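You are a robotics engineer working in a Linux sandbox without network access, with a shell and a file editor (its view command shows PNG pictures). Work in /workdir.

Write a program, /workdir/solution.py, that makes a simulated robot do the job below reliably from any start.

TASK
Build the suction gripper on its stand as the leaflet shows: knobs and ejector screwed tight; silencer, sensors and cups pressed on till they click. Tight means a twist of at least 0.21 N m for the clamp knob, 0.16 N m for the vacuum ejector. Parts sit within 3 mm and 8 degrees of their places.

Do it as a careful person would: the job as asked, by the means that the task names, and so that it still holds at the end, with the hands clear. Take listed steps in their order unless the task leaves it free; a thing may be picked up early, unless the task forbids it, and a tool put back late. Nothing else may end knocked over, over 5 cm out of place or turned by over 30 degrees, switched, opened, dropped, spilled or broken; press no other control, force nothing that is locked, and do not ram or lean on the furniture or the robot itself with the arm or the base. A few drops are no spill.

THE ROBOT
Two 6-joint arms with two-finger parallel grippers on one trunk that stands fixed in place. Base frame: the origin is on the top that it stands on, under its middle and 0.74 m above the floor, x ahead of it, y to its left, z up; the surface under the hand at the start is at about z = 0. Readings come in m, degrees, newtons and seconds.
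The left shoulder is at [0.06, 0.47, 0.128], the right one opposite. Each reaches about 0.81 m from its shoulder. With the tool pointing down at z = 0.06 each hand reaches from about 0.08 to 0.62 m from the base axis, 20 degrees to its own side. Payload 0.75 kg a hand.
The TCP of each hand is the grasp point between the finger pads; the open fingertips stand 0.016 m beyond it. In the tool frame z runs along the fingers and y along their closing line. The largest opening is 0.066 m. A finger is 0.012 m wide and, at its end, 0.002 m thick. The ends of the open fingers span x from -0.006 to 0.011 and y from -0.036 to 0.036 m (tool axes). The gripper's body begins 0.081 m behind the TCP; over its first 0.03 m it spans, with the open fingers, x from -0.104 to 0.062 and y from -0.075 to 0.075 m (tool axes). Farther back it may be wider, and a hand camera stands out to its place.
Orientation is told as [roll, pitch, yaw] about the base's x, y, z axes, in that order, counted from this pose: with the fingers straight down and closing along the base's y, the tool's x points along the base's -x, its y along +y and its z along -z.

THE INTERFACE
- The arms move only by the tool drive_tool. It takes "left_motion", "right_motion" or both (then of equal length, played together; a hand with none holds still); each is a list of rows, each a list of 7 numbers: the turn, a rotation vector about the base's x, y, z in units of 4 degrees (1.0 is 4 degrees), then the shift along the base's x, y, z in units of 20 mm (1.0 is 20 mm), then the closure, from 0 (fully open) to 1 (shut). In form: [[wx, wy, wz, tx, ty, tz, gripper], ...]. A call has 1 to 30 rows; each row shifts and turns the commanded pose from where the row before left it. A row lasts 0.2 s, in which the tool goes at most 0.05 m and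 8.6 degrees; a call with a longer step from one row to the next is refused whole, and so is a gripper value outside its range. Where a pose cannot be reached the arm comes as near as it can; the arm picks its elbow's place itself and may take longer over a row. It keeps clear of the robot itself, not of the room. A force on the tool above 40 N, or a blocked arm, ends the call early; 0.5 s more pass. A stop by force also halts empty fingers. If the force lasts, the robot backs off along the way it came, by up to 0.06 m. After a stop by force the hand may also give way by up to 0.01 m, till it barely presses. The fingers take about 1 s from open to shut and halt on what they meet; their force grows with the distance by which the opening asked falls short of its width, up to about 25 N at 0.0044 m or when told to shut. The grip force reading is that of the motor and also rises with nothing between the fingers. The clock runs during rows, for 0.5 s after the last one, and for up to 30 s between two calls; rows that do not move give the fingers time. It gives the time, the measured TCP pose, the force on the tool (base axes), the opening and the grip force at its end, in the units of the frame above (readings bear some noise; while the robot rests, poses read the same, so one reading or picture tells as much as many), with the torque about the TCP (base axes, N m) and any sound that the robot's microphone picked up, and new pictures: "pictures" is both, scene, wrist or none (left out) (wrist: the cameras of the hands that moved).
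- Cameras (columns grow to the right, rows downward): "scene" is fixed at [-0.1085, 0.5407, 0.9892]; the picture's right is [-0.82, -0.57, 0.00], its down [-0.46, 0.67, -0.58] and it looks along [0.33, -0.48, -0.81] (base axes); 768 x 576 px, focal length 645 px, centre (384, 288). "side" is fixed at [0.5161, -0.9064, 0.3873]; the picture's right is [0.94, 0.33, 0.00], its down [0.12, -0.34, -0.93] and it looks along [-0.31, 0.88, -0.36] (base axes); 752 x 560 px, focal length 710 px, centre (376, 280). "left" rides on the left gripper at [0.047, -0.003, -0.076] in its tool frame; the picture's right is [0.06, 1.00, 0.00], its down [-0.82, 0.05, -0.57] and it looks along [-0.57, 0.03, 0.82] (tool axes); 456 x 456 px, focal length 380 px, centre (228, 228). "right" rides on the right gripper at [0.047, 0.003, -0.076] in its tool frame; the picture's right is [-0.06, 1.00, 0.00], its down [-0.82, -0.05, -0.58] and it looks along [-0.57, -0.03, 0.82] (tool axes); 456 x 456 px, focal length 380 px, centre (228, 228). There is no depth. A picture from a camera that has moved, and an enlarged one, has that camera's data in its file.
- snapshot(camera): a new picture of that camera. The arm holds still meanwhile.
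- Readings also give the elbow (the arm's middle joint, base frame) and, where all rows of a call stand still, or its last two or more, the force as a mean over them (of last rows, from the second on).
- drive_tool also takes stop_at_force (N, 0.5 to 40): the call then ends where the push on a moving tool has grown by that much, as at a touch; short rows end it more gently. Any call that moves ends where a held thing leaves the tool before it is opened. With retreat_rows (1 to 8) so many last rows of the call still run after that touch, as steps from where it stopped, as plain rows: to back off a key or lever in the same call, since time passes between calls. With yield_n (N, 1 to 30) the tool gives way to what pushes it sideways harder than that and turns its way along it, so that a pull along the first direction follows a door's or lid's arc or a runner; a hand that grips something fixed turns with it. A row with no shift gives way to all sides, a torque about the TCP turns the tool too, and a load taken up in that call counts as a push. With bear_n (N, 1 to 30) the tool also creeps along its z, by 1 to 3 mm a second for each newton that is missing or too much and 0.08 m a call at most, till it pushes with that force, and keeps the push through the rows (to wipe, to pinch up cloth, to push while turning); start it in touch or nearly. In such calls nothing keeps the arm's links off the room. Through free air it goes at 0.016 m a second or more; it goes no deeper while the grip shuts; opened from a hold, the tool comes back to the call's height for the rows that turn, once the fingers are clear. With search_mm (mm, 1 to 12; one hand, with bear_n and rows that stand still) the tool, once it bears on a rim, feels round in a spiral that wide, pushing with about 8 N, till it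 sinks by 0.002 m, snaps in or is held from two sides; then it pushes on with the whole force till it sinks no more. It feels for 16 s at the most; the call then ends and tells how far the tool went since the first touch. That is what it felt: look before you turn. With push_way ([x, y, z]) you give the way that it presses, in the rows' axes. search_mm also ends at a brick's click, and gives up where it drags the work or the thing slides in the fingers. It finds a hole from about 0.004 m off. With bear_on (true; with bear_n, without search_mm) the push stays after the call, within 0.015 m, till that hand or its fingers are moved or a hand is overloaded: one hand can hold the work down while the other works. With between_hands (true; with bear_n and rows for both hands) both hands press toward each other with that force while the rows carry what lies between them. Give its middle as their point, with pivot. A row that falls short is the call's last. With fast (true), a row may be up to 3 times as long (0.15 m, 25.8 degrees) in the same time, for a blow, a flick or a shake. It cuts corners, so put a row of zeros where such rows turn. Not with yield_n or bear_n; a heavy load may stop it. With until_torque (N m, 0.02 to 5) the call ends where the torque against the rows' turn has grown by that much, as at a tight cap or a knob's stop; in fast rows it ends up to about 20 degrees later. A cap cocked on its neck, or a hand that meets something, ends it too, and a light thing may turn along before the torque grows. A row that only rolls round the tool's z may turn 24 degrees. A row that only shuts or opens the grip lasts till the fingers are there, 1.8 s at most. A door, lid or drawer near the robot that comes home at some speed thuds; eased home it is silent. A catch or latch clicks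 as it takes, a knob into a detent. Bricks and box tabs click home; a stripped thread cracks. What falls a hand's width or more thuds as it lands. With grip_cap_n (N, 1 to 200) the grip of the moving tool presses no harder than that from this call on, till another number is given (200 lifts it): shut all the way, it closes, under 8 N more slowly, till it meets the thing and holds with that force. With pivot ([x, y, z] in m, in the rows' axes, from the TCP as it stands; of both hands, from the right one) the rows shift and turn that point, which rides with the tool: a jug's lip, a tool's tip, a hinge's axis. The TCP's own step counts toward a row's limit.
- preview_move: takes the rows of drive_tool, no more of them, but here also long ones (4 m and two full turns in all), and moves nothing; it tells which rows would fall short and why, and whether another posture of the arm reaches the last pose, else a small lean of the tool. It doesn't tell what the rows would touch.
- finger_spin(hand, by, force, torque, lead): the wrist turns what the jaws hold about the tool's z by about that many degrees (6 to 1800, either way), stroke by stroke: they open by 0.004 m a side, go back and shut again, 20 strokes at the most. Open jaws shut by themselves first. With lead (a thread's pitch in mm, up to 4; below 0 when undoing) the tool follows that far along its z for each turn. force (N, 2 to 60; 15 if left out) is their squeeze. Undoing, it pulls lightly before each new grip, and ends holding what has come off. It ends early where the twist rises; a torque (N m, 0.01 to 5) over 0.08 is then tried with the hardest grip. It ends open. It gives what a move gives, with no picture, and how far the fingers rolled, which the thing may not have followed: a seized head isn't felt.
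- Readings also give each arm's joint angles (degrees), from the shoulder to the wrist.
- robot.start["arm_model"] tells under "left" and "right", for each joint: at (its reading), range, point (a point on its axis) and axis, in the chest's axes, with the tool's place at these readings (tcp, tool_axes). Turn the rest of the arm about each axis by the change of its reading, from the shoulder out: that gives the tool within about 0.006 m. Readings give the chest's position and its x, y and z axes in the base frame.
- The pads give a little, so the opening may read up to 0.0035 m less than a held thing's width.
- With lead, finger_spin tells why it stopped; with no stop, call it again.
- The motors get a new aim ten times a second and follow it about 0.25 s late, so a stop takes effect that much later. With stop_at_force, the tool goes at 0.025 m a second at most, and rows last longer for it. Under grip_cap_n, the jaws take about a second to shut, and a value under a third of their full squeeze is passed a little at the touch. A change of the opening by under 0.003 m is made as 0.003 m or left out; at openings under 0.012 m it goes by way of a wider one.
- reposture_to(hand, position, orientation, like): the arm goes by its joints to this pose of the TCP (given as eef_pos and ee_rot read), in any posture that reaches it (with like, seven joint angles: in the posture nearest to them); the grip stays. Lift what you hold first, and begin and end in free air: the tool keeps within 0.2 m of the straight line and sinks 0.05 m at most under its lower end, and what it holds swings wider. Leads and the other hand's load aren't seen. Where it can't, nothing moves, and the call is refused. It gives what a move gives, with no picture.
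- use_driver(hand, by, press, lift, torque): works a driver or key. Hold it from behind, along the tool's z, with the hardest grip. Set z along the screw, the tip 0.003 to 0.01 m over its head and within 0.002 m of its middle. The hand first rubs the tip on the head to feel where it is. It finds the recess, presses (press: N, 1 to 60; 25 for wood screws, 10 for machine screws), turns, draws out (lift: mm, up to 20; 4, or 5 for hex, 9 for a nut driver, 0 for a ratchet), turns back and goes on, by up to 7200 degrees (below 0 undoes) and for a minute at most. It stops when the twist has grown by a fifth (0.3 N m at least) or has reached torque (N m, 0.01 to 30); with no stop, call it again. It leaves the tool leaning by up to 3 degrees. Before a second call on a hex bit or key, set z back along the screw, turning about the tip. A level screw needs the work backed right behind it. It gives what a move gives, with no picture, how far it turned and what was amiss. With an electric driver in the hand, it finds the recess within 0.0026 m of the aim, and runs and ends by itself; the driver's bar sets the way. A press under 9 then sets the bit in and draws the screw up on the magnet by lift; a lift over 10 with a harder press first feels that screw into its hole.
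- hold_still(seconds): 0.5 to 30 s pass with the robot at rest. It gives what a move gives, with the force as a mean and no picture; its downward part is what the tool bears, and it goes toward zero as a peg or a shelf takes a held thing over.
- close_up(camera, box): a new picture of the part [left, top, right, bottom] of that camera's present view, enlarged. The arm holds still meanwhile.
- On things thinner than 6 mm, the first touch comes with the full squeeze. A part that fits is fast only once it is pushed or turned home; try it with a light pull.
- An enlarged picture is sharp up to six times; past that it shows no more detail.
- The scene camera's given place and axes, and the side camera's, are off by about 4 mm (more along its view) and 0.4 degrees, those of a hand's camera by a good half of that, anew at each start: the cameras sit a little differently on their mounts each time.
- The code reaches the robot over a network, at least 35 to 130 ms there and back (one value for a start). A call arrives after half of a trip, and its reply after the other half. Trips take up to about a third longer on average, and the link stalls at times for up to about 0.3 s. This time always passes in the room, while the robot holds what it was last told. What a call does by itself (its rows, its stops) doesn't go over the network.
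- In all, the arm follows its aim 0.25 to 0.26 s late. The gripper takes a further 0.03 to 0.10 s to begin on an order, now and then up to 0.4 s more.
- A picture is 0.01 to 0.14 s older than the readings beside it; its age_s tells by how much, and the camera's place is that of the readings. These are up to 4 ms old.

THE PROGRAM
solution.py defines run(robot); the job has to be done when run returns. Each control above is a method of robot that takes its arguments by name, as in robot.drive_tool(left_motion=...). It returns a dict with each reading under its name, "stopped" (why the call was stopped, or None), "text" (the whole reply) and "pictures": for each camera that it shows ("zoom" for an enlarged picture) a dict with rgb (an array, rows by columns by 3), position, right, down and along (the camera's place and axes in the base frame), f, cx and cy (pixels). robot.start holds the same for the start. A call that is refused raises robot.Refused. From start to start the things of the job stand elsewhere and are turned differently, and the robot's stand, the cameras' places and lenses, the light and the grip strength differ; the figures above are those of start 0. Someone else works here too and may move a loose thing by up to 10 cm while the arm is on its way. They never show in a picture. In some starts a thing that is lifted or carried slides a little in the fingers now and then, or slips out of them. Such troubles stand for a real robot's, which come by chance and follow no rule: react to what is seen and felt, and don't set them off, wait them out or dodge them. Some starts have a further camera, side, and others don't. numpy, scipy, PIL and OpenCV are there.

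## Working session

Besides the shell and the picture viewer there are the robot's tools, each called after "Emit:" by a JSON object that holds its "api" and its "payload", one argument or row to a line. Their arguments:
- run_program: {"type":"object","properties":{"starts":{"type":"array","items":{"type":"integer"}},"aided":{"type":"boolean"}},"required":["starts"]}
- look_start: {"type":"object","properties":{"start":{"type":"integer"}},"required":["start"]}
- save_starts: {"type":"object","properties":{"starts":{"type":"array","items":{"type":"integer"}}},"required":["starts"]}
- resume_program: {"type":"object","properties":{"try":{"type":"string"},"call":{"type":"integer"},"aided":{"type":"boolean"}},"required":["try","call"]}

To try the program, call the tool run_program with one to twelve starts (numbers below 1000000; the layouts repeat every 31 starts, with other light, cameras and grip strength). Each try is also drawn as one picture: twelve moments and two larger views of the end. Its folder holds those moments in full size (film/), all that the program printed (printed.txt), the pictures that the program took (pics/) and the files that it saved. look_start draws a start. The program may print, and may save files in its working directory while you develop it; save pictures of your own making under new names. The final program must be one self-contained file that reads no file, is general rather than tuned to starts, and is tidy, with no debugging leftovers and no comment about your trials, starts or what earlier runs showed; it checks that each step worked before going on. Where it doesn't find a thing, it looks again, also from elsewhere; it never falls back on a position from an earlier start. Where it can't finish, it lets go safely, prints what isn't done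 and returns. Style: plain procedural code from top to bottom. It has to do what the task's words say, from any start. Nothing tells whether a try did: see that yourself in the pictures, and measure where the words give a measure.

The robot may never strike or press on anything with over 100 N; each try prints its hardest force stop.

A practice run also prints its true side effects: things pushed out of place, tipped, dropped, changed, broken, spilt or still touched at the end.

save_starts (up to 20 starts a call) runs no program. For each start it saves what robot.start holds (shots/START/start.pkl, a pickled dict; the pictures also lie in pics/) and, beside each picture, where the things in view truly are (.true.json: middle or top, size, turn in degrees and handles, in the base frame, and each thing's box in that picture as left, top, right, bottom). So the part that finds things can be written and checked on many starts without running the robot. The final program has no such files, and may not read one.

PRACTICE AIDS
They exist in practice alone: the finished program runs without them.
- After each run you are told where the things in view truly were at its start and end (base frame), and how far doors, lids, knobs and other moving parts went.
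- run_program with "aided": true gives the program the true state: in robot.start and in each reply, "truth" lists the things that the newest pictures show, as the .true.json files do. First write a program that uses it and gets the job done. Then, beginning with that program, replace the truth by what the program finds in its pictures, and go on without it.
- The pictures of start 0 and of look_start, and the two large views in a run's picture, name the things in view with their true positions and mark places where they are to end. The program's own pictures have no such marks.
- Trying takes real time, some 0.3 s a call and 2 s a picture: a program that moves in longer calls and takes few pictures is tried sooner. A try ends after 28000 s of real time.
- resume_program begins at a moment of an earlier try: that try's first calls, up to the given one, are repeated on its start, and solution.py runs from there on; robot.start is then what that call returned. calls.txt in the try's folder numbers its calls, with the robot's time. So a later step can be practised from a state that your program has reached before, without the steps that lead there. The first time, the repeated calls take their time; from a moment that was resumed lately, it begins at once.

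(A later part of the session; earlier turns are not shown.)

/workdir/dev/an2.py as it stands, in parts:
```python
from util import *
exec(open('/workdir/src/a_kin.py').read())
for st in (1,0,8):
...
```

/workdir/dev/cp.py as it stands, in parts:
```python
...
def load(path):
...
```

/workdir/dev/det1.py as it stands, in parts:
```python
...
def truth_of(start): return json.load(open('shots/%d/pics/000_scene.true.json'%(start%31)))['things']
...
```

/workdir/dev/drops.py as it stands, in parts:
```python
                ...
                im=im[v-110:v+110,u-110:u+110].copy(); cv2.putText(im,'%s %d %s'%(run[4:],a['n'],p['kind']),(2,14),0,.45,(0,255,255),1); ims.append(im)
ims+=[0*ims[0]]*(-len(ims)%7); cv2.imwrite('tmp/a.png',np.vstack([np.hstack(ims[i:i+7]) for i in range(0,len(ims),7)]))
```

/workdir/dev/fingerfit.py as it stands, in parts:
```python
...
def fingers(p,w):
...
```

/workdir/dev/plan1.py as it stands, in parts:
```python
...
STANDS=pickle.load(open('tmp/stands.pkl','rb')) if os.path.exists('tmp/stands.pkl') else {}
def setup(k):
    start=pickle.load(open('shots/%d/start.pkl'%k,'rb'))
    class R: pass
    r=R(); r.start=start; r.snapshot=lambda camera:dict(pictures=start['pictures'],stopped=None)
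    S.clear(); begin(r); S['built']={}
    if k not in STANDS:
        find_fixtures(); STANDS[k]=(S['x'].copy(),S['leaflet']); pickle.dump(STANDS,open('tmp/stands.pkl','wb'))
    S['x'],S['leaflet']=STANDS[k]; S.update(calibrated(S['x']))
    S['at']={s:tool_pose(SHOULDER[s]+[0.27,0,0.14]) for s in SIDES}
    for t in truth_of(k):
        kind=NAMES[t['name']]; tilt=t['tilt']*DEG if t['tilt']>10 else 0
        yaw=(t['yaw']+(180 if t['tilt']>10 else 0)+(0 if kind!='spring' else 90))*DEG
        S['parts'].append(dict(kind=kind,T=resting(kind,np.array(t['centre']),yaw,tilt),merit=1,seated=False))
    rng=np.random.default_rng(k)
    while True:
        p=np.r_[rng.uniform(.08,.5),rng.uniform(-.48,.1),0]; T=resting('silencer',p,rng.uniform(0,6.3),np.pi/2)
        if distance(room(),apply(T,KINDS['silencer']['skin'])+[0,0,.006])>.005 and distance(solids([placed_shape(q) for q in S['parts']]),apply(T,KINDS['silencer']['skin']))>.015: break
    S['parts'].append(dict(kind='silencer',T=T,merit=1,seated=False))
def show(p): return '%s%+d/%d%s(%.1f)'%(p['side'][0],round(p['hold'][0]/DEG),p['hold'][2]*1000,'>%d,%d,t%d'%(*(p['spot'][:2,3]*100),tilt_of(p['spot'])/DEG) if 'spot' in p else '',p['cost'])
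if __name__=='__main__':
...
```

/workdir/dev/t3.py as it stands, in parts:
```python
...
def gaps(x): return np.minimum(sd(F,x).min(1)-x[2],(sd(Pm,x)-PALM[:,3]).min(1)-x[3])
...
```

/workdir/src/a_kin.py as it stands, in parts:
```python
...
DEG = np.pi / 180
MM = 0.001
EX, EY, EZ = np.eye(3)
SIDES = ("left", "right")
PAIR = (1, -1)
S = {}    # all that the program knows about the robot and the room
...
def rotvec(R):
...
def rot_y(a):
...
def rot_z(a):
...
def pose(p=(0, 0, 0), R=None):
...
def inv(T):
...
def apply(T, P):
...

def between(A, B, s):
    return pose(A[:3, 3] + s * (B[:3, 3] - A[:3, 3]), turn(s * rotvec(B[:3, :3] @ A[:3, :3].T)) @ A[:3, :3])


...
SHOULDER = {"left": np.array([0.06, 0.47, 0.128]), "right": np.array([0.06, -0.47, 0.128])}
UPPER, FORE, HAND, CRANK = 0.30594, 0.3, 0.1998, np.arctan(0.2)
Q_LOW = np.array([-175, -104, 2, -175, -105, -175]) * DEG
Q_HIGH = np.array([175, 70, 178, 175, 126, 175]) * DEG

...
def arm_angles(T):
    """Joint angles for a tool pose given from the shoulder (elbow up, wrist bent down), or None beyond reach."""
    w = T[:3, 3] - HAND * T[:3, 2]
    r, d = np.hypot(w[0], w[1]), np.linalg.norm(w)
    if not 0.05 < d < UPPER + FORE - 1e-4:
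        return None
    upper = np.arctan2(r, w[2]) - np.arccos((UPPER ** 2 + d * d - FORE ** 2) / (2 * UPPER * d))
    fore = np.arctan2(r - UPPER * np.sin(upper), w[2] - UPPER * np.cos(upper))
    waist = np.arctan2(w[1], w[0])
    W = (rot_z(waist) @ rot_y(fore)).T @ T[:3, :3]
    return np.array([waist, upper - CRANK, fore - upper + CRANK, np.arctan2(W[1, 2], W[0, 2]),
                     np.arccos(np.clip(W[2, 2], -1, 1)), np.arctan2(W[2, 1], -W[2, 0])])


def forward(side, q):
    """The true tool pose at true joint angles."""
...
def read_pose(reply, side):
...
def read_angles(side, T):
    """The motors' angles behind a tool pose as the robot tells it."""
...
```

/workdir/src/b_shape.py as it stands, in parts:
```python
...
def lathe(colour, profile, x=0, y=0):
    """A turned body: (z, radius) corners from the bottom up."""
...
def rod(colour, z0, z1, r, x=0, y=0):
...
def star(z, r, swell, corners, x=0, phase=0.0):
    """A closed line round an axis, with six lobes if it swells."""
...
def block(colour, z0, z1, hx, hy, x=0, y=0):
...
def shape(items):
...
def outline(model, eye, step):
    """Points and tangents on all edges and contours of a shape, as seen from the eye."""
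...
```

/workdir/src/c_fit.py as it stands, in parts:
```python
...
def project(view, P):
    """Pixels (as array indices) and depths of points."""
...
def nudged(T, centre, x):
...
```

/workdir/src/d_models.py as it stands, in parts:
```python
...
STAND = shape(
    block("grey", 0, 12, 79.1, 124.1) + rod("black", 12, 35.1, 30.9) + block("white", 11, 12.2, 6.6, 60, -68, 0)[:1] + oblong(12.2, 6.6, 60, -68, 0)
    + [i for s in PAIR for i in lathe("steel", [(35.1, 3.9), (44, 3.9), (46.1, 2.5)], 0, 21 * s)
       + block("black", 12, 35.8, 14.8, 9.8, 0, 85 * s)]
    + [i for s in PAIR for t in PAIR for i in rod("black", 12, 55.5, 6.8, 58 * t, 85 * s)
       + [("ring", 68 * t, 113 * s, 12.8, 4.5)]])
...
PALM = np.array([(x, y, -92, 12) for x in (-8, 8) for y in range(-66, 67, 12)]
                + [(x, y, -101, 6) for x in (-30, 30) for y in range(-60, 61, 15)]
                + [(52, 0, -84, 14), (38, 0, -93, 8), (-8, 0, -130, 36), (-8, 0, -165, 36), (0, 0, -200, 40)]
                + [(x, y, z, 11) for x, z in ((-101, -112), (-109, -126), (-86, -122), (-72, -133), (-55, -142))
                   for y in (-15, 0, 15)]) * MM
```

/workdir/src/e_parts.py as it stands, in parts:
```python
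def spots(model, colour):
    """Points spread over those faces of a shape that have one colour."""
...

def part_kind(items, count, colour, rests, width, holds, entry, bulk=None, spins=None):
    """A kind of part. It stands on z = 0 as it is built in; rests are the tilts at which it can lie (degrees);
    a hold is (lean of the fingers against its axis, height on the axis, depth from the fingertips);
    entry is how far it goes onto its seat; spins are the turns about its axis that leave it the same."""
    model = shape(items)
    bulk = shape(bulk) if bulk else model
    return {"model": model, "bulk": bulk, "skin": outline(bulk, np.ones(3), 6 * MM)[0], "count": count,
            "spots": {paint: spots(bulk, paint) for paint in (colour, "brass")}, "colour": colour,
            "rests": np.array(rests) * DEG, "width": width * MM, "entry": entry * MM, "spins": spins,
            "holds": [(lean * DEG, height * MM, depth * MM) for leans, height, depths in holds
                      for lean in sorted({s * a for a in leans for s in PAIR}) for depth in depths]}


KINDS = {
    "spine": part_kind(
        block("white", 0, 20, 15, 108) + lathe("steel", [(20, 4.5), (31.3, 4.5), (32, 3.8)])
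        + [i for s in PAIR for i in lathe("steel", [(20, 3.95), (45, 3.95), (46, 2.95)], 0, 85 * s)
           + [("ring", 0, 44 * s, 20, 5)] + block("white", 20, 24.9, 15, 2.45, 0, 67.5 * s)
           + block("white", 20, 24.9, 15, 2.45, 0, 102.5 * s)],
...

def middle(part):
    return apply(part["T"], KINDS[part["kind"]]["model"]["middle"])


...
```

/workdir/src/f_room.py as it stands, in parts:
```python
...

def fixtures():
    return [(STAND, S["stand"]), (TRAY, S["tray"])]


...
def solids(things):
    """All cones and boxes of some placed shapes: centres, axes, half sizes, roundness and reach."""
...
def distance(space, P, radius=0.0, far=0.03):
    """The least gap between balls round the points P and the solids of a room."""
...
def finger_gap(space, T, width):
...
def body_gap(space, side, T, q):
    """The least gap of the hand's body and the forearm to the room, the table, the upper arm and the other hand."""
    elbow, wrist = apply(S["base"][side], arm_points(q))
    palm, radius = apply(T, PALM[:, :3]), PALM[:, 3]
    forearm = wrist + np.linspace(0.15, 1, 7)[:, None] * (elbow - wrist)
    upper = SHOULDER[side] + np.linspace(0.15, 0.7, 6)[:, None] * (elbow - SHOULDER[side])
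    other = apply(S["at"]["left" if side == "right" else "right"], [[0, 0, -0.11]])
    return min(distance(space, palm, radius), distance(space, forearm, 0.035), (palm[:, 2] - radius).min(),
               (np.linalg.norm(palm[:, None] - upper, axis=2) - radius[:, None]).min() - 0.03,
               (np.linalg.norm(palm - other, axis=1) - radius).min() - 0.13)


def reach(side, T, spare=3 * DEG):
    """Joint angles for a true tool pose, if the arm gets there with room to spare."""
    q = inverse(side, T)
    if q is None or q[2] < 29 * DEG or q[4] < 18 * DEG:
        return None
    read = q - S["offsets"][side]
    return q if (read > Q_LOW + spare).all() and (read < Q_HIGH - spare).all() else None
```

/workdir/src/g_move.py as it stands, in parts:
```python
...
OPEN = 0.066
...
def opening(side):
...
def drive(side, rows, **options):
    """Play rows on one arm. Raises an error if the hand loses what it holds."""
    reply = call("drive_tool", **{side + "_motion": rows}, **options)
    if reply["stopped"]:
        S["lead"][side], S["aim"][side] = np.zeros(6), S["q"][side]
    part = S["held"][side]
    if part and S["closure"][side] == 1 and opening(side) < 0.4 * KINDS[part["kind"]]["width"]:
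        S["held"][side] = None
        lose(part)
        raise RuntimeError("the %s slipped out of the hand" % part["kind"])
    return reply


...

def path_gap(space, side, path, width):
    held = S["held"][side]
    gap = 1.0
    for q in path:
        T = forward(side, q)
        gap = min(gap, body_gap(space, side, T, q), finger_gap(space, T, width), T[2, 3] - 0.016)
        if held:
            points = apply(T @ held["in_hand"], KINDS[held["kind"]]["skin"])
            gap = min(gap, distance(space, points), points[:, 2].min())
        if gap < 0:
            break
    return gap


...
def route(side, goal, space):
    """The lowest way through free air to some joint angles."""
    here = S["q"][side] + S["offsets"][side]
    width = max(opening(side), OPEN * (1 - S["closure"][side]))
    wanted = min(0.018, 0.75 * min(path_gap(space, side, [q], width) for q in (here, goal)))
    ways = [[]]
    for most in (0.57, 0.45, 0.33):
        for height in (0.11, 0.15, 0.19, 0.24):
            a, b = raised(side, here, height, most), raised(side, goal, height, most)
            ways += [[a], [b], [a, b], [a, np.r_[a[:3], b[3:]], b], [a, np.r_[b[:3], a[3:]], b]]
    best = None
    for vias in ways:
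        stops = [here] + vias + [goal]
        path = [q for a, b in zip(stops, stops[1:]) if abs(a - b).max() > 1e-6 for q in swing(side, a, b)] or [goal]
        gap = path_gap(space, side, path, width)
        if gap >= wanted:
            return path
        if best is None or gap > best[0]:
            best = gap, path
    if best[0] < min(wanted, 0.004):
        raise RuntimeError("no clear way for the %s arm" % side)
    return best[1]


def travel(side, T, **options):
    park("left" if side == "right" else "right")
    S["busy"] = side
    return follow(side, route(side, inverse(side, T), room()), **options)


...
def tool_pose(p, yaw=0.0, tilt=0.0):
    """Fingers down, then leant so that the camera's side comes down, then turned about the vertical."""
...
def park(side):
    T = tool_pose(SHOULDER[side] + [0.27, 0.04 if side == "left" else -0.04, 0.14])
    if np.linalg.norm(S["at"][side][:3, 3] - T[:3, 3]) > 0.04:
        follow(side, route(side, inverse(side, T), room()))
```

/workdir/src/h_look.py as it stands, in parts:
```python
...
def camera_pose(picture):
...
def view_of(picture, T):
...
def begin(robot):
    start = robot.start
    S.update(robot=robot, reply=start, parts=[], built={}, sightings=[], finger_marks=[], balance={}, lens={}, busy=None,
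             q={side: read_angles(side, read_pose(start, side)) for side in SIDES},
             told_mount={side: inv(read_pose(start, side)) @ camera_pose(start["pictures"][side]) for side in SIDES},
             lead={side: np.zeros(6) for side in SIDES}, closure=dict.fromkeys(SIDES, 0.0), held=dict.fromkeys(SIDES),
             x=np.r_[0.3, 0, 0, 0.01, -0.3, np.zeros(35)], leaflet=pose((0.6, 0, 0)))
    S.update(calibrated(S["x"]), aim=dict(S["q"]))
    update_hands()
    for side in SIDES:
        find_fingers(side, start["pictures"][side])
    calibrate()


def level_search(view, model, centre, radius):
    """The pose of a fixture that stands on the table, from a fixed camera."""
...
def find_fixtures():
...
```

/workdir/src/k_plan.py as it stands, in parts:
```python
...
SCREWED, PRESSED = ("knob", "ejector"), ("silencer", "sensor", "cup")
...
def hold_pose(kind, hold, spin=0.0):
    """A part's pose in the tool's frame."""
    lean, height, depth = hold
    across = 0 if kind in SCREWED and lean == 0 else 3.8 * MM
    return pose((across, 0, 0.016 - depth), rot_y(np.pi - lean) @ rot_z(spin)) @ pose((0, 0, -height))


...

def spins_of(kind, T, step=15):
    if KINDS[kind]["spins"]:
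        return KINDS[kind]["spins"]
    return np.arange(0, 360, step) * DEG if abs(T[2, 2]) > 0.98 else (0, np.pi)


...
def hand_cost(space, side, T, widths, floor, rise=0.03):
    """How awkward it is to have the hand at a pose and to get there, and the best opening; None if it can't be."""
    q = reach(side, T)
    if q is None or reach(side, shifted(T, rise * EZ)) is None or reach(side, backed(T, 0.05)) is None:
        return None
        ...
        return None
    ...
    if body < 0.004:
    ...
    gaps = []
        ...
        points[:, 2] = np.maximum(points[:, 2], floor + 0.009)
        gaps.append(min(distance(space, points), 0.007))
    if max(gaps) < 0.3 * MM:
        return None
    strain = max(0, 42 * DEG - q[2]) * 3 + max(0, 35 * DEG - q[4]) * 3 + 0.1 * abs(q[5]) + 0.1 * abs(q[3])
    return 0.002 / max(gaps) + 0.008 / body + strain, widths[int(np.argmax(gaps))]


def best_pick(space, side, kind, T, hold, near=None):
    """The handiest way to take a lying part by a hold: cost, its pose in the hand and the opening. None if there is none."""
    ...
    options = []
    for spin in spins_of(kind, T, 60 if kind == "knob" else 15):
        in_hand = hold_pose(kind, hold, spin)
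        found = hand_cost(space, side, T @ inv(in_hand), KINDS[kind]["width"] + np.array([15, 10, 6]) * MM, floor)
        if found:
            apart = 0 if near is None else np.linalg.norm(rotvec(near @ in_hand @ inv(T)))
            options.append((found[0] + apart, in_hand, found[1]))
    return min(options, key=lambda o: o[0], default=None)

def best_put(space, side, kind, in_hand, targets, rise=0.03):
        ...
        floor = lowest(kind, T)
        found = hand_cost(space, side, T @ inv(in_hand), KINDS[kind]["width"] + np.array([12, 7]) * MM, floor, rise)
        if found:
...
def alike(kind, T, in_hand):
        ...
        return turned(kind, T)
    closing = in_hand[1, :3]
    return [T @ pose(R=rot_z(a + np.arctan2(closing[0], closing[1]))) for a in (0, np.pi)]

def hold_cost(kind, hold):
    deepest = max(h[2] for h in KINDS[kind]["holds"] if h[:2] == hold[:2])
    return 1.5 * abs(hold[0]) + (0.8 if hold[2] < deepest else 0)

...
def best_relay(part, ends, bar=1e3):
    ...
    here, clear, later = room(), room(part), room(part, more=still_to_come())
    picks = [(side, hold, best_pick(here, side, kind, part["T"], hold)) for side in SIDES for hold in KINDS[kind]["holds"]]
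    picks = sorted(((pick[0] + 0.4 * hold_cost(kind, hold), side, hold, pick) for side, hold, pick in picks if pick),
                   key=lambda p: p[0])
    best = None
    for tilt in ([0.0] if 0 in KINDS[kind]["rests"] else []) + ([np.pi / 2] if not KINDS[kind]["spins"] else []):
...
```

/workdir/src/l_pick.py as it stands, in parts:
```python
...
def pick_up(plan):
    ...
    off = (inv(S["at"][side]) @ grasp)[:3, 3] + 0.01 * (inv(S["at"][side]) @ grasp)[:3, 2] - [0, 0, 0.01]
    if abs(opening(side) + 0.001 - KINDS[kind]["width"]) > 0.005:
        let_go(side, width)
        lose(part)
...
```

View /workdir/start0/pics/000_scene.png

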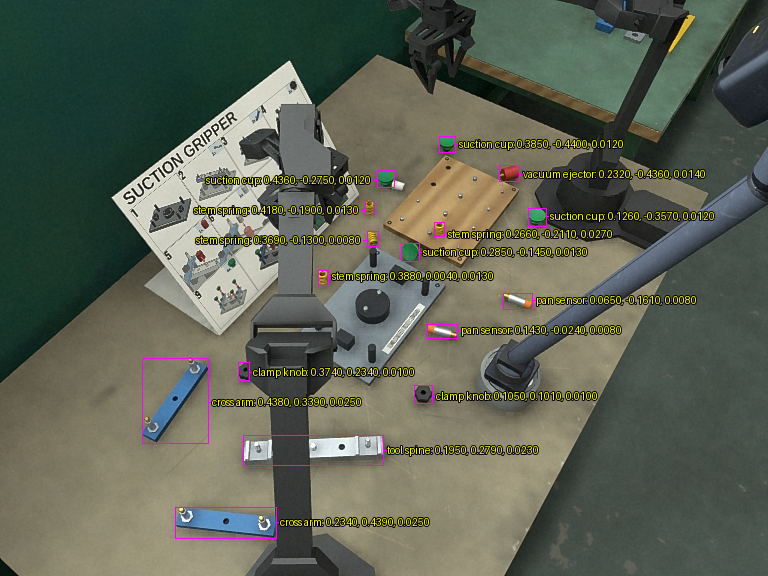

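```bash
cd /workdir && python3 - <<'E'
import re
def sub(path,a,b):
    s=open(path).read(); assert s.count(a)==1,(path,a,s.count(a)); open(path,'w').write(s.replace(a,b))
sub('src/f_room.py','''    other = apply(S["at"]["left" if side == "right" else "right"], [[0, 0, -0.11]])
''','''    other = PARKED[other_side(side)] + 0.11 * EZ
''')
sub('src/f_room.py','''def fixtures():
''','''PARKED = {"left": np.array([0.33, 0.51, 0.27]), "right": np.array([0.33, -0.51, 0.27])}
FEET = shape([i for s in PAIR for i in rod("robot", -60, 85, 112, 60, 470 * s)])    # the robot keeps its hands out of these


def other_side(side):
    return "left" if side == "right" else "right"


def fixtures():
''')
sub('src/f_room.py','''def reach(side, T, spare=3 * DEG):''','''def foot_gap(T, width):
    """How far the hand keeps outside the zones round the arms' feet."""
    if min(np.linalg.norm((T[:3, 3] - SHOULDER[side])[:2]) for side in SIDES) > 0.3:
        return 0.03
    feet = solids([(FEET, pose())])
    return min(finger_gap(feet, T, width), distance(feet, apply(T, PALM[:, :3]), PALM[:, 3]))


def reach(side, T, spare=3 * DEG):''')
sub('src/a_kin.py','Q_HIGH = np.array([175, 70, 178,','Q_HIGH = np.array([175, 70, 167,')
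sub('src/g_move.py','''    if reply["stopped"]:
        S["lead"][side], S["aim"][side] = np.zeros(6), S["q"][side]
''','''    if not reply["stopped"] and "out of reach" in reply["text"]:
        reply["stopped"] = "out of reach"
    if reply["stopped"]:
        S["lead"][side], S["aim"][side] = np.zeros(6), S["q"][side]
''')
sub('src/g_move.py','''def path_gap(space, side, path, width):
    held = S["held"][side]
    gap = 1.0
    for q in path:
        T = forward(side, q)
        gap = min(gap, body_gap(space, side, T, q), finger_gap(space, T, width), T[2, 3] - 0.016)
        if held:
            points = apply(T @ held["in_hand"], KINDS[held["kind"]]["skin"])
            gap = min(gap, distance(space, points), points[:, 2].min())
''','''def path_gap(space, side, path, width):
    """The least gap along a path. Away from its ends the hand also has to pass over parts that nobody has seen."""
    held = S["held"][side]
    poses = [forward(side, q) for q in path]
    gap = 1.0
    for q, T in zip(path, poses):
        floor = min(0.042, *(np.linalg.norm((T - end)[:2, 3]) for end in (poses[0], poses[-1])))
        gap = min(gap, body_gap(space, side, T, q), finger_gap(space, T, width), T[2, 3] - 0.016 - floor,
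                  foot_gap(T, width) + 0.01)
        if held:
            points = apply(T @ held["in_hand"], KINDS[held["kind"]]["skin"])
            gap = min(gap, distance(space, points), points[:, 2].min() - floor)
''')
sub('src/g_move.py','''        gap = path_gap(space, side, path, width)
        if gap >= wanted:''','''        gap = path_gap(space, side, [here] + path, width)
        if gap >= wanted:''')
sub('src/g_move.py','''    park("left" if side == "right" else "right")
''','''    park(other_side(side))
''')
sub('src/g_move.py','''    T = tool_pose(SHOULDER[side] + [0.27, 0.04 if side == "left" else -0.04, 0.14])
''','''    T = tool_pose(PARKED[side])
''')
sub('src/k_plan.py','''        gaps.append(min(distance(space, points), 0.007))
    if max(gaps) < 0.3 * MM:
        return None
    strain =''','''        gaps.append(min(distance(space, points), 0.007, 0.3 * foot_gap(T, width) + 0.002))
    if max(gaps) < 0.3 * MM:
        return None
    failed = sum(s == side and alike_poses(T, tried, 0.015, 12 * DEG) for s, tried in S["failed"])
    strain = 4 * failed +''')
sub('src/a_kin.py','''def between(A, B, s):''','''def alike_poses(A, B, shift, swing):
    return np.linalg.norm(A[:3, 3] - B[:3, 3]) < shift and np.trace(A[:3, :3].T @ B[:3, :3]) > 1 + 2 * np.cos(swing)


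def between(A, B, s):''')
sub('src/h_look.py','balance={}, lens={}, busy=None,','balance={}, lens={}, busy=None, failed=[],')
E
grep -n "strain" src/k_plan.py; cat dev/det1.py | head -30
(timeout 570 python3 dev/plan1.py $(seq 0 2 30) > tmp/p0.txt 2>&1 &  timeout 570 python3 dev/plan1.py $(seq 1 2 30) > tmp/p1.txt 2>&1; wait); cat tmp/p0.txt tmp/p1.txt | sort -n | cut -c1-40; grep -h -o -E "^[0-9]+ |[a-z-]+:( [^ ]+>[^ ]+)* ?FAIL[^]]*\][^)]*\)" tmp/p0.txt tmp/p1.txt | tr '\n' ' '
```

```text
70:    strain = 4 * failed + max(0, 42 * DEG - q[2]) * 3 + max(0, 35 * DEG - q[4]) * 3 + 0.1 * abs(q[5]) + 0.1 * abs(q[3])
71:    return 0.002 / max(gaps) + 0.008 / body + strain, widths[int(np.argmax(gaps))]
from runlog import *
NAMES={'tool spine':'spine','cross arm':'cross arm','clamp knob':'knob','vacuum ejector':'ejector','exhaust silencer':'silencer','pan sensor':'sensor','stem spring':'spring','suction cup':'cup'}
def truth_of(start): return json.load(open('shots/%d/pics/000_scene.true.json'%(start%31)))['things']
def compare(parts,things,verbose=True):
    left=list(things); out=[]
    for p in sorted(parts,key=lambda p:p['kind']):
        c=middle(p); m=[t for t in left if NAMES[t['name']]==p['kind'] and np.linalg.norm(np.array(t['centre'])-c)<.02]
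        if m:
            t=min(m,key=lambda t:np.linalg.norm(np.array(t['centre'])-c)); left.remove(t)
            ax=p['T'][:3,2]; dy=wrap(np.arctan2(ax[1],ax[0])-(t['yaw']+180)*DEG)/DEG if t['tilt']==90 else 0
            bad=abs(tilt_of(p['T'])/DEG-t['tilt'])>10 or np.linalg.norm(c-t['centre'])>.008
            if bad or verbose: out.append('%s%s %s t%d/%d dy%d m%.2f'%('BAD ' if bad else '',p['kind'],np.round((c-t['centre'])*1000).astype(int),tilt_of(p['T'])/DEG,t['tilt'],dy,p['merit']))
        else: out.append('EXTRA %s %s t%d m%.2f'%(p['kind'],np.round(c*1000).astype(int),tilt_of(p['T'])/DEG,p['merit']))
    return out+['MISSING %s %s t%d'%(t['name'],t['centre'],t['tilt']) for t in left]
if __name__=='__main__':
  for run,cp,start in(('runs/006_start1','cp_70.pkl',1),('runs/006_start7','cp_71.pkl',7)):
    st=pickle.load(open(run+'/'+cp,'rb'))[0]; S.clear(); S.update(st); S['balance']={}; S['x']=np.r_[S['x'][:18],np.zeros(5),S['x'][18:],np.zeros(5)]
    S.update(calibrated(S['x'])); S['sightings']=[s for s,l in pickle.load(open('tmp/sight.pkl','rb'))[start==1][1]]; calibrate()
    t0=time.time(); n=0
    for v in run_views(run):
        if v['f']>400: continue
        v['tool']=forward(v['side'],v['q']+S['offsets'][v['side']]); v['T']=v['tool']@S['mount'][v['side']]; v['arms']={**S['q'],v['side']:v['q']}
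        w=full(v); before=list(S['parts']); detect(w); n+=1
        new=[p for p in S['parts'] if all(p is not b for b in before)]; gone=[p for p in before if all(p is not b for b in S['parts'])]
        if new or gone: print(v['n'],'+',[(p['kind'],round(float(p['merit']),2),int(tilt_of(p['T'])/DEG)) for p in new],'-',[p['kind'] for p in gone])
    print((time.time()-t0)/n,'s/view'); print('\n'.join(compare(S['parts'],truth_of(start))))
               ~~~~~^^^
    S.clear(); begin(r); S['built']={}
    setup(k); t0=time.time(); out=[]; n=
    ~~~~~^^^
  File "/workdir/dev/plan1.py", line 25,
  File "/workdir/dev/plan1.py", line 8, 
  File "<string>", line 20, in update_ha
  File "<string>", line 205, in begin
0 [275  15] 20 moves 23s clear-sen:r-70/
Traceback (most recent call last):
TypeError: unsupported operand type(s) f
1 [314 -38] 23 moves 28s clear-sen:r-60/
2 [265  14] 23 moves 23s clear-spr:r-60/
3 [316  56] 24 moves 26s clear-spr:l+0/9
4 [277 106] 22 moves 23s clear-cup:r+0/9
5 [318 -31] 21 moves 19s clear-eje:FAIL(
6 [275   6] 21 moves 22s clear-cup:l+0/9
7 [315  59] 19 moves 16s clear-sen:FAIL(
8 [322 -25] 22 moves 18s clear-sil:l+90/
9 [307 -32] 20 moves 17s clear-spr:l+0/9
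10 [328  16] 21 moves 18s clear-sen:r-90
11 [317  69] 20 moves 17s clear-spr:l+0/
12 [322 -53] 21 moves 16s clear-sen:FAIL
13 [274  58] 20 moves 20s clear-cup:r+0/
14 [316  54] 18 moves 19s clear-spr:l+0/
15 [300   0] 22 moves 27s clear-cup:l+13
16 [262 123] 20 moves 18s spi: l+0/8(1.2
17 [221 109] 23 moves 28s clear-spr:l+0/
18 [332 -47] 20 moves 16s clear-eje:FAIL
19 [326 -40] 23 moves 18s clear-cup:FAIL
20 [324  47] 21 moves 17s clear-spr:r+0/
22 [323 120] 20 moves 16s clear-cup:l+0/
24 [320  55] 22 moves 20s spi: l+0/8(1.4
26 [220  59] 21 moves 20s clear-spr:l+0/
28 [312  74] 21 moves 20s clear-spr:l-20
30 [268  53] 21 moves 32s clear-spr:r+0/
0  2  4  6  clear-sen:FAIL([87, -66, 7], 90) sen: FAIL[([363, -60, 7], 90) 8  10  12  clear-sen:FAIL([-10, -136, 7], 90) sen: FAIL[([312, -190, 7], 90) 14  clear-eje:FAIL([-26, -95, 25], 90) cro: FAIL[([317, 331, 25], 0) cro: FAIL[([317, 331, 25], 0) eje: FAIL[([290, -40, 25], 90) sen: FAIL[] spr: l+0/9(1.1) 16  18  clear-eje:FAIL([97, -63, 13], 90) eje: FAIL[([430, -110, 13], 90) 20  22  24  26  28  clear-kno:FAIL([-5, 131, 10], 0) kno: FAIL[([307, 206, 10], 0) 30  spr: FAIL[([348, -369, 13], 0) 1  3  5  clear-eje:FAIL([-96, -87, 13], 90) eje: FAIL[([221, -118, 13], 90) 7  clear-sen:FAIL([64, -167, 7], 90) sen: FAIL[([380, -108, 7], 90) 9  clear-sen:FAIL([-56, -174, 7], 90) sen: FAIL[([251, -207, 7], 90) 11  13  15  clear-eje:FAIL([-88, 6, 13], 90) eje: FAIL[([211, 6, 13], 90) 17  19  clear-cup:FAIL([-70, -136, 13], 65) cup: FAIL[([256, -177, 13], 65) 
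```

```bash
cd /workdir && python3 - <<'E'
import sys; sys.path.insert(0,'dev')
from runlog import *
for k in range(31):
    s=pickle.load(open('shots/%d/start.pkl'%k,'rb'))
    for side in SIDES:
        q=read_angles(side,read_pose(s,side)); j=s[side+'_joint angles']
        if q is None or j[3]<25 or j[3]>150 or abs(j[4])>3 or k<1: print(k,side,s[side+'_eef_pos'],s[side+'_ee_rot'],j,None if q is None else (q/DEG).round(1))
E
```

```text
0 left [0.3488, 0.0483, 0.2304] [0.9, 0.6, -0.3] [55.6, 38.8, 0.0, 30.6, 0.0, 111.7, 55.2] [-55.6  38.5  31.    0.  111.5 -55.3]
0 right [0.3631, -0.3375, 0.2625] [-0.4, 0.7, 0.1] [23.7, -4.7, 0.0, 88.9, -0.1, 96.7, 23.5] [23.7 -4.7 88.9 -0.1 96.6 23.6]
7 left [0.2884, 0.0044, 0.23] [0.9, 0.5, -0.3] [63.9, 43.2, 0.0, 22.4, 0.1, 115.4, 63.6] [-63.9  43.2  22.4  -0.1 115.5 -63.6]
9 left [0.2887, 0.0063, 0.2318] [0.8, 0.3, -0.2] [63.8, 42.2, 0.0, 24.0, 0.0, 114.6, 63.5] [-63.8  42.   24.2   0.1 114.6 -63.5]
21 left [0.2884, -0.0002, 0.2292] [0.8, 0.4, -0.3] [64.1, 49.0, 0.0, 11.2, 0.0, 120.7, 63.8] None
```

```bash
cd /workdir && python3 - <<'E'
import sys; sys.path.insert(0,'dev')
from det1 import *
cases=[(5,221,-118),(6,363,-60),(7,380,-108),(9,251,-207),(12,312,-190),(14,290,-40),(14,317,331),(15,211,6),(18,430,-110),(19,256,-177),(28,307,206),(30,348,-369)]
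ims=[]
for k,x,y in cases:
    t=min(truth_of(k),key=lambda t:np.hypot(t['centre'][0]*1000-x,t['centre'][1]*1000-y)); b=t['box']; u,v=(b[0]+b[2])//2,(b[1]+b[3])//2
    im=cv2.imread('shots/%d/pics/000_scene.png'%k); im=cv2.copyMakeBorder(im,50,50,50,50,0)[int(v)+10:int(v)+90,int(u)+10:int(u)+90]
    im=cv2.resize(im,(320,320),interpolation=cv2.INTER_CUBIC); cv2.putText(im,'%d %s t%d y%d'%(k,t['name'],t['tilt'],t['yaw']),(2,14),0,.5,(0,255,255),1); ims.append(im)
cv2.imwrite('tmp/a.png',np.vstack([np.hstack(ims[i:i+4]) for i in range(0,12,4)]))
E
```

```text
(no output)
```

View /workdir/tmp/a.png

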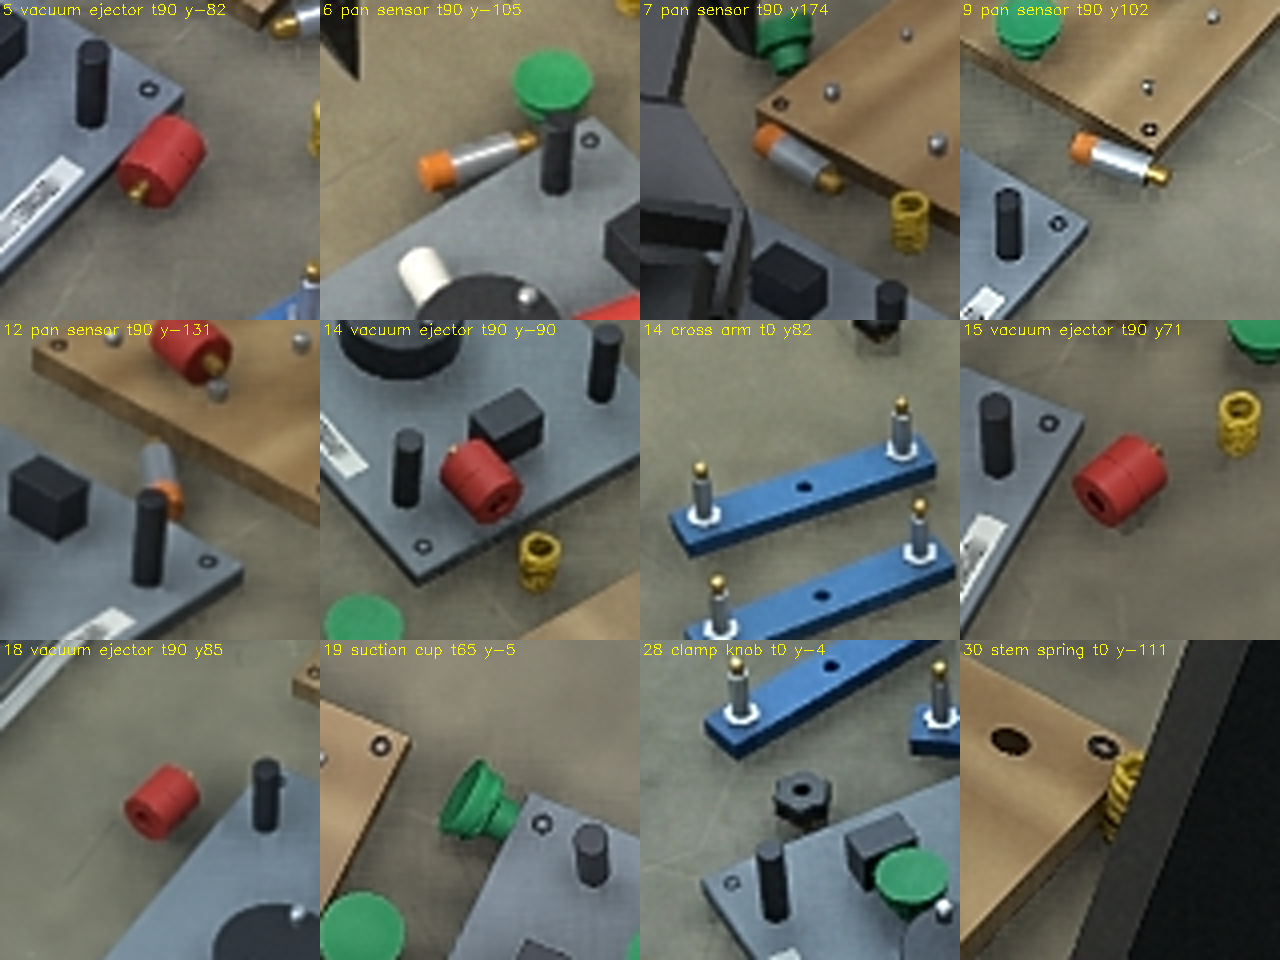

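```bash
cd /workdir && python3 - <<'E'
def sub(path,a,b):
    s=open(path).read(); assert s.count(a)==1,(path,a,s.count(a)); open(path,'w').write(s.replace(a,b))
sub('src/a_kin.py','''    if not 0.05 < d < UPPER + FORE - 1e-4:
        return None
    upper = np.arctan2(r, w[2]) - np.arccos((UPPER ** 2 + d * d - FORE ** 2) / (2 * UPPER * d))''','''    if not 0.05 < d < UPPER + FORE + 0.002:
        return None
    upper = np.arctan2(r, w[2]) - np.arccos(min(1.0, (UPPER ** 2 + d * d - FORE ** 2) / (2 * UPPER * d)))''')
s=open('src/e_parts.py').read()
a=s.index('def part_kind'); b=s.index('def middle(part)')
s=s[:a]+'''def holds(leans, heights, depths, swivel=0):
    """Ways to hold a part: the fingers' lean against its axis, the height on the axis, the depth from the
    fingertips, and the hand's swivel (90 degrees: by the end faces)."""
    return [(lean * DEG, height * MM, depth * MM, swivel * DEG)
            for lean in sorted({s * a for a in leans for s in PAIR}) for height in heights for depth in depths]


def part_kind(items, count, colour, rests, width, entry, usual, spare=(), bulk=None, spins=None):
    """A kind of part. It stands on z = 0 as it is built in; rests are the tilts at which it can lie (degrees);
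    entry is how far it goes onto its seat; the spare holds are for getting it out of a tight place;
    spins are the turns about its axis that leave it the same, if it is not round."""
    model = shape(items)
    bulk = shape(bulk) if bulk else model
    return {"model": model, "bulk": bulk, "skin": outline(bulk, np.ones(3), 6 * MM)[0], "count": count,
            "spots": {paint: spots(bulk, paint) for paint in (colour, "brass")}, "colour": colour,
            "rests": np.array(rests) * DEG, "width": width * MM, "entry": entry * MM, "spins": spins,
            "holds": usual, "spare": list(spare)}


KINDS = {
    "spine": part_kind(
        block("white", 0, 20, 15, 108) + lathe("steel", [(20, 4.5), (31.3, 4.5), (32, 3.8)])
        + [i for s in PAIR for i in lathe("steel", [(20, 3.95), (45, 3.95), (46, 2.95)], 0, 85 * s)
           + [("ring", 0, 44 * s, 20, 5)] + block("white", 20, 24.9, 15, 2.45, 0, 67.5 * s)
           + block("white", 20, 24.9, 15, 2.45, 0, 102.5 * s)],
        1, "white", [0], 30, 10, holds((0, 15, 30), [12], (8, 5)), holds([45], [12], [5]), spins=(np.pi / 2, -np.pi / 2)),
    "cross arm": part_kind(
        block("blue", 0, 12, 73, 13) + [("ring", 0, 0, 12, 4.45)]
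        + [i for x in (-58, 58) for i in lathe("steel", [(16, 4.95), (41.9, 4.95), (43, 3.85)], x)
           + lathe("brass", [(43, 3.5), (49.7, 3.5), (51, 2.35)], x) + [("cone", x, 0, 12, 16, 8.2, 8.2, "steel")]
           + star(12, 9.4, 0, 6, x, np.pi / 6) + star(16, 9.4, 0, 6, x, np.pi / 6)],
        2, "blue", [0], 26, 26, holds([0], [10], [6]) + holds([15], [10], [4.7]) + holds([30], [10], [4]),
        spins=(0, np.pi)),
    "knob": part_kind(
        rod("brass", 0, 9.5, 8.1) + star(9.5, 14, 1.04, 36) + star(18.5, 14, 1.04, 36) + star(20, 12.6, 1.04, 36)
        + [("ring", 0, 0, 20, 4.75), ("cone", 0, 0, 9.5, 18.5, 12.9, 12.9, "black")]
        + [("cone", 11.4 * np.cos(a), 11.4 * np.sin(a), 9.5, 18.5, 3.6, 3.6, "black") for a in np.arange(6) * np.pi / 3],
        2, "black", [0, 54, 90, 180], 29, 14,
        holds([0], [14], (8, 5)) + holds((25, 45), [14], (6, 4)) + holds([135], [13], [2.5]),
        holds([0], [16], [2.5]) + holds((70, 90, 110, 160), [14], [3]),
        bulk=rod("brass", 0, 9.5, 8.1) + rod("black", 9.5, 20, 15)),
    "ejector": part_kind(
        lathe("red", [(0, 13.9), (14.4, 13.9), (29.3, 13.9), (30, 13.2)]) + [("ring", 0, 0, 0, 5.5)]
        + lathe("brass", [(30, 3.5), (37, 3.5), (38, 2.6)]),
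        1, "red", [90, 0], 28, 12, holds([0], [20], (11, 6)) + holds((40, 45, 50, 90), [16], (8, 5)),
        holds((60, 90, 120), (7, 15, 23), [5]) + holds([90], [19], [8], 90)),
    "silencer": part_kind(
        lathe("white", [(0, 9), (22, 9), (24, 7)]) + [("ring", 0, 0, 0, 4.7)],
        1, "white", [90, 0, 180], 18, 8, holds((0, 20), [15], (8, 5)) + holds((45, 52, 60, 90, 135), [14], (5, 3.5)),
        holds((60, 90, 120), (5, 18), [4]) + holds([90], [12], [6], 90)),
    "sensor": part_kind(
        lathe("brass", [(0, 3.7), (1.3, 5), (11, 5)]) + rod("steel", 11, 41, 8)
        + lathe("orange", [(41, 8), (52, 8), (53, 7)])[1:],
        2, "orange", [90], 16, 11,
        holds((0, 20), [44], [9]) + holds((45, 52, 60), [41], (4.5, 3.5)) + holds((70, 90, 110), [30], [4.5]),
        holds((60, 90, 120), (16, 22, 38, 47), [4]) + holds([90], [26.5], [5], 90)),
    "spring": part_kind(
        rod("yellow", 1.5, 24.5, 8.45) + [("ring", 0, 0, z, 5.3) for z in (0.5, 25.5)],
        4, "yellow", [0, 90], 17, 35, holds((0, 20, 35), [16], (9, 5)) + holds((45, 52, 60, 90), [14], (4.5, 3.5)),
        holds((0, 30), [21], [4]) + holds((60, 90, 120), (6, 20), [4]) + holds([90], [13], [6], 90),
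        bulk=rod("yellow", 0, 26, 8.6)),
    "cup": part_kind(
        lathe("green", [(0, 8.7), (10, 9), (12, 15), (14, 16), (16.1, 14.3), (24, 17.5)]) + [("ring", 0, 0, 0, 4.6)],
        4, "green", [0, 59, 82, 180], 34, 8, holds((0, 15, 30, 45, 60), [19], (9, 6)) + holds((90, 135), [17], [2.5]),
        holds((0, 30, 60, 90, 120), [19], [4])),
}


'''+s[b:]
open('src/e_parts.py','w').write(s)
sub('src/k_plan.py','''    lean, height, depth = hold
    across = 0 if kind in SCREWED and lean == 0 else 3.8 * MM
    return pose((across, 0, 0.016 - depth), rot_y(np.pi - lean) @ rot_z(spin)) @ pose((0, 0, -height))
''','''    lean, height, depth, swivel = hold
    across = 0 if kind in SCREWED and lean == 0 else 3.8 * MM
    return pose((across, 0, 0.016 - depth), rot_z(swivel) @ rot_y(np.pi - lean) @ rot_z(spin)) @ pose((0, 0, -height))


def endways(in_hand):
    return abs(in_hand[1, 2]) > 0.7


def span(kind, in_hand):
    """A part's width between the fingers."""
    return np.ptp(KINDS[kind]["skin"][:, 2]) if endways(in_hand) else KINDS[kind]["width"]
''')
sub('src/k_plan.py','''def spins_of(kind, T, step=15):
    if KINDS[kind]["spins"]:
        return KINDS[kind]["spins"]
    return np.arange(0, 360, step) * DEG if abs(T[2, 2]) > 0.98 else (0, np.pi)
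''','''def spins_of(kind, T, hold):
    """The turns about a lying part's axis from which a hold can be taken, each with its cost."""
    if KINDS[kind]["spins"]:
        return [(spin, 0) for spin in KINDS[kind]["spins"]]
    if abs(T[2, 2]) > 0.98:
        return [(spin * DEG, 0) for spin in range(0, 360, 60 if kind == "knob" else 15)]
    cants = (0, 25, -25) if hold in KINDS[kind]["spare"] else (0,)
    return [((spin + cant) * DEG, abs(cant) / 40) for spin in (0, 180) for cant in cants]
''')
sub('src/k_plan.py','''    for spin in spins_of(kind, T, 60 if kind == "knob" else 15):
        in_hand = hold_pose(kind, hold, spin)
        found = hand_cost(space, side, T @ inv(in_hand), KINDS[kind]["width"] + np.array([15, 10, 6]) * MM, floor)
        if found:
            apart = 0 if near is None else np.linalg.norm(rotvec(near @ in_hand @ inv(T)))
            options.append((found[0] + apart, in_hand, found[1]))''','''    for spin, cost in spins_of(kind, T, hold):
        in_hand = hold_pose(kind, hold, spin)
        widths = np.minimum(span(kind, in_hand) + np.array([15, 10, 6]) * MM, OPEN)
        found = hand_cost(space, side, T @ inv(in_hand), widths, floor)
        if found:
            apart = 0 if near is None else np.linalg.norm(rotvec(near @ in_hand @ inv(T)))
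            options.append((found[0] + cost + apart, in_hand, found[1]))''')
sub('src/k_plan.py','''KINDS[kind]["width"] + np.array([12, 7]) * MM, floor, rise)''','''span(kind, in_hand) + np.array([12, 7]) * MM, floor, rise)''')
sub('src/k_plan.py','''    closing = in_hand[1, :3]
''','''    if endways(in_hand):
        return [T @ pose(R=rot_z(-np.arctan2(in_hand[2, 1], in_hand[2, 0])))]
    closing = in_hand[1, :3]
''')
sub('src/k_plan.py','''    deepest = max(h[2] for h in KINDS[kind]["holds"] if h[:2] == hold[:2])
''','''    if hold in KINDS[kind]["spare"]:
        return 6 + 2 * hold[3] + 100 * abs(hold[1] - KINDS[kind]["model"]["middle"][2])
    deepest = max(h[2] for h in KINDS[kind]["holds"] if h[:2] == hold[:2])
''')
sub('src/k_plan.py','''    picks = [(side, hold, best_pick(here, side, kind, part["T"], hold)) for side in SIDES for hold in KINDS[kind]["holds"]]
    picks = sorted(((pick[0] + 0.4 * hold_cost(kind, hold), side, hold, pick) for side, hold, pick in picks if pick),
                   key=lambda p: p[0])
''','''    picks = []
    for group in ("holds", "spare"):
        if not picks or picks[0][0] > 3.5:
            found = [(side, hold, best_pick(here, side, kind, part["T"], hold)) for side in SIDES for hold in KINDS[kind][group]]
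            picks += [(pick[0] + 0.4 * hold_cost(kind, hold), side, hold, pick) for side, hold, pick in found if pick]
            picks.sort(key=lambda p: p[0])
''')
sub('src/l_pick.py','''    if abs(opening(side) + 0.001 - KINDS[kind]["width"]) > 0.005:
''','''    if not -(0.016 if kind == "cup" else 0.006) < opening(side) - span(kind, in_hand) < 0.004:
        S["failed"].append((side, grasp))
''')
sub('dev/plan1.py','''        find_fixtures(); STANDS[k]''','''        fixtures_by_truth(k,start); STANDS[k]''')
sub('dev/plan1.py','''def setup(k):''','''def fixtures_by_truth(k,start):
    best=None
    for cam in ('scene','side'):
        if cam not in start['pictures']: continue
        p=start['pictures'][cam]; T=camera_pose(p); th=json.load(open('shots/%d/pics/000_%s.true.json'%(k,cam)))['things']; th=[t for t in th if t.get('box') and 'arm' not in t['name'] and 'spine' not in t['name']]
        P=np.array([t['centre'] for t in th]); U=np.array([[(t['box'][0]+t['box'][2])/2-.5,(t['box'][1]+t['box'][3])/2-.5] for t in th]); v=view_of(p,T)
        from scipy.optimize import least_squares
        r=least_squares(lambda x:np.r_[(project(dict(v,T=nudged(T,T[:3,3],x)),P)[0]-U).ravel(),x[:3]/.005,x[3:]/.007],np.zeros(6),loss='soft_l1',x_scale=.005); v['T']=nudged(T,T[:3,3],r.x)
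        for c in ((.29,.0),(.29,.08)):
            f=level_search(v,STAND,c,100)
            if best is None or f[1]>best[1]: best=f
    find_fixtures(); T=best[0]; print(k,'stand',(T[:2,3]*1000).round(),'was',(S['x'][:2]*1000).round(),round(best[1],2),file=sys.stderr)
    S['x'][:3]=T[0,3],T[1,3],rotvec(T)[2]
def setup(k):''')
sub('dev/plan1.py',"""'%s%+d/%d%s(%.1f)'%(p['side'][0],""","""'%s%+d/%d%s(%.1f)'%(('END' if p['hold'][3] else 'SPARE' if p['hold'] in KINDS[p['part']['kind']]['spare'] else '')+p['side'][0],""")
E
rm tmp/stands.pkl; cat > tmp/mk.py <<'E'
import sys; sys.path.insert(0,'dev')
from plan1 import *
for k in range(31): setup(k)
E
time python3 tmp/mk.py 2>&1 | tr '\n' ';'
```

```text
0 stand [270.  10.] was [276.  16.] 0.87;1 stand [319. -39.] was [315. -39.] 0.86;2 stand [270.  11.] was [266.  15.] 0.87;3 stand [320.  61.] was [317.  56.] 0.72;4 stand [267. 108.] was [277. 107.] 0.85;5 stand [319. -38.] was [319. -31.] 0.85;6 stand [271.   9.] was [276.   7.] 0.86;7 stand [320.  58.] was [315.  59.] 0.85;8 stand [321. -42.] was [322. -26.] 0.88;9 stand [320. -41.] was [308. -33.] 0.83;10 stand [319.  12.] was [329.  17.] 0.86;11 stand [320.  60.] was [317.  69.] 0.89;12 stand [320. -38.] was [322. -53.] 0.86;13 stand [270.  58.] was [274.  59.] 0.89;14 stand [319.  59.] was [317.  54.] 0.89;15 stand [320. 110.] was [300.   0.] 0.84;16 stand [269. 111.] was [262. 124.] 0.83;17 stand [219. 109.] was [222. 109.] 0.89;18 stand [319. -38.] was [332. -48.] 0.86;19 stand [321. -40.] was [326. -41.] 0.79;20 stand [319.  61.] was [324.  48.] 0.88;21 stand [320. -39.] was [308. -34.] 0.85;22 stand [319. 109.] was [324. 120.] 0.88;23 stand [319. -41.] was [320. -60.] 0.87;24 stand [320.  60.] was [321.  55.] 0.87;25 stand [269. 110.] was [267. 108.] 0.89;26 stand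 [220.  59.] was [221.  60.] 0.87;27 stand [270. 110.] was [265. 111.] 0.89;28 stand [319.  59.] was [313.  75.] 0.88;29 stand [319. -38.] was [307. -40.] 0.86;30 stand [266.  57.] was [269.  54.] 0.88;
real	0m16.997s
user	0m16.759s
sys	0m0.364s
```

```bash
cd /workdir && cat > dev/planall.sh <<'E'
#!/bin/bash
cd /workdir
(timeout 570 python3 dev/plan1.py $(seq 0 2 30) > tmp/p0.txt 2>&1 &  timeout 570 python3 dev/plan1.py $(seq 1 2 30) > tmp/p1.txt 2>&1; wait)
cat tmp/p0.txt tmp/p1.txt | sort -n | python3 -c "
import sys,re
for l in sys.stdin:
    print(l[:26].split(' clear')[0], [w for w in re.findall(r'[a-z-]+: ?(?:\S+>\S+ )*(?:FAIL[^:]*|(?:END|SPARE)\S+)',l)], 'max cost',max(map(float,re.findall(r'\((\d+\.\d)\)',l)),default=0))
"
E
bash dev/planall.sh
```

```text
0 [270  10] 19 moves 14s c [] max cost 10.5
1 [319 -38] 23 moves 21s c [] max cost 9.1
2 [270  10] 23 moves 20s c [] max cost 9.6
3 [319  60] 24 moves 26s c [] max cost 10.9
4 [266 107] 22 moves 21s c [] max cost 10.1
5 [318 -38] 24 moves 23s c ['clear-eje:ENDr+90/8>20,-11,t90(11.6)'] max cost 11.6
6 [271   8] 21 moves 22s c [] max cost 8.9
7 [319  58] 21 moves 20s c ['clear-sen:ENDr-90/5>47,-19,t90(12.2)'] max cost 12.2
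8 [320 -41] 22 moves 19s c [] max cost 10.4
9 [320 -40] 22 moves 19s c [] max cost 9.4
10 [318  11] 22 moves 17s  [] max cost 9.4
11 [319  60] 19 moves 19s  ['sen: FAIL[([432, -283, 7], 90)] spr'] max cost 9.3
12 [319 -38] 22 moves 18s  [] max cost 8.9
13 [269  58] 20 moves 22s  [] max cost 8.9
14 [318  58] 19 moves 24s  ['clear-eje:SPAREl+90/5>18,-1,t90(11.6)', 'cro: FAIL[([317, 331, 25], 0), ([281, 257, 25], 0)] cro', 'sen: FAIL[] spr'] max cost 11.6
15 [319 110] 25 moves 53s  [] max cost 10.6
16 [269 111] 20 moves 19s  [] max cost 10.5
17 [218 108] 23 moves 30s  [] max cost 10.2
18 [319 -38] 21 moves 16s  [] max cost 7.2
19 [320 -39] 24 moves 22s  ['clear-cup:SPAREr-30/4>15,-1,t0(8.6)'] max cost 10.1
20 [319  61] 19 moves 16s  [] max cost 8.2
21 [319 -39] 24 moves 20s  ['clear-sen:ENDr-90/5>21,-15,t90(12.9)'] max cost 12.9
22 [318 109] 19 moves 15s  [] max cost 7.0
23 [319 -41] 23 moves 21s  [] max cost 9.7
24 [319  60] 21 moves 20s  [] max cost 10.5
25 [268 110] 22 moves 26s  ['sen: SPAREr-90/4>7,1,t90(14.9)'] max cost 14.9
26 [220  59] 21 moves 20s  [] max cost 10.0
27 [269 110] 19 moves 19s  ['clear-cup:FAIL([-40, -167, 19], 146) clear-sil', 'cup: FAIL[([229, -57, 19], 146)]\n'] max cost 9.2
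28 [319  58] 21 moves 19s  [] max cost 10.0
29 [319 -38] 24 moves 37s  [] max cost 9.6
30 [265  56] 22 moves 32s  ['spr: SPAREr+30/4>41,-23,t0(8.4)'] max cost 10.9
```

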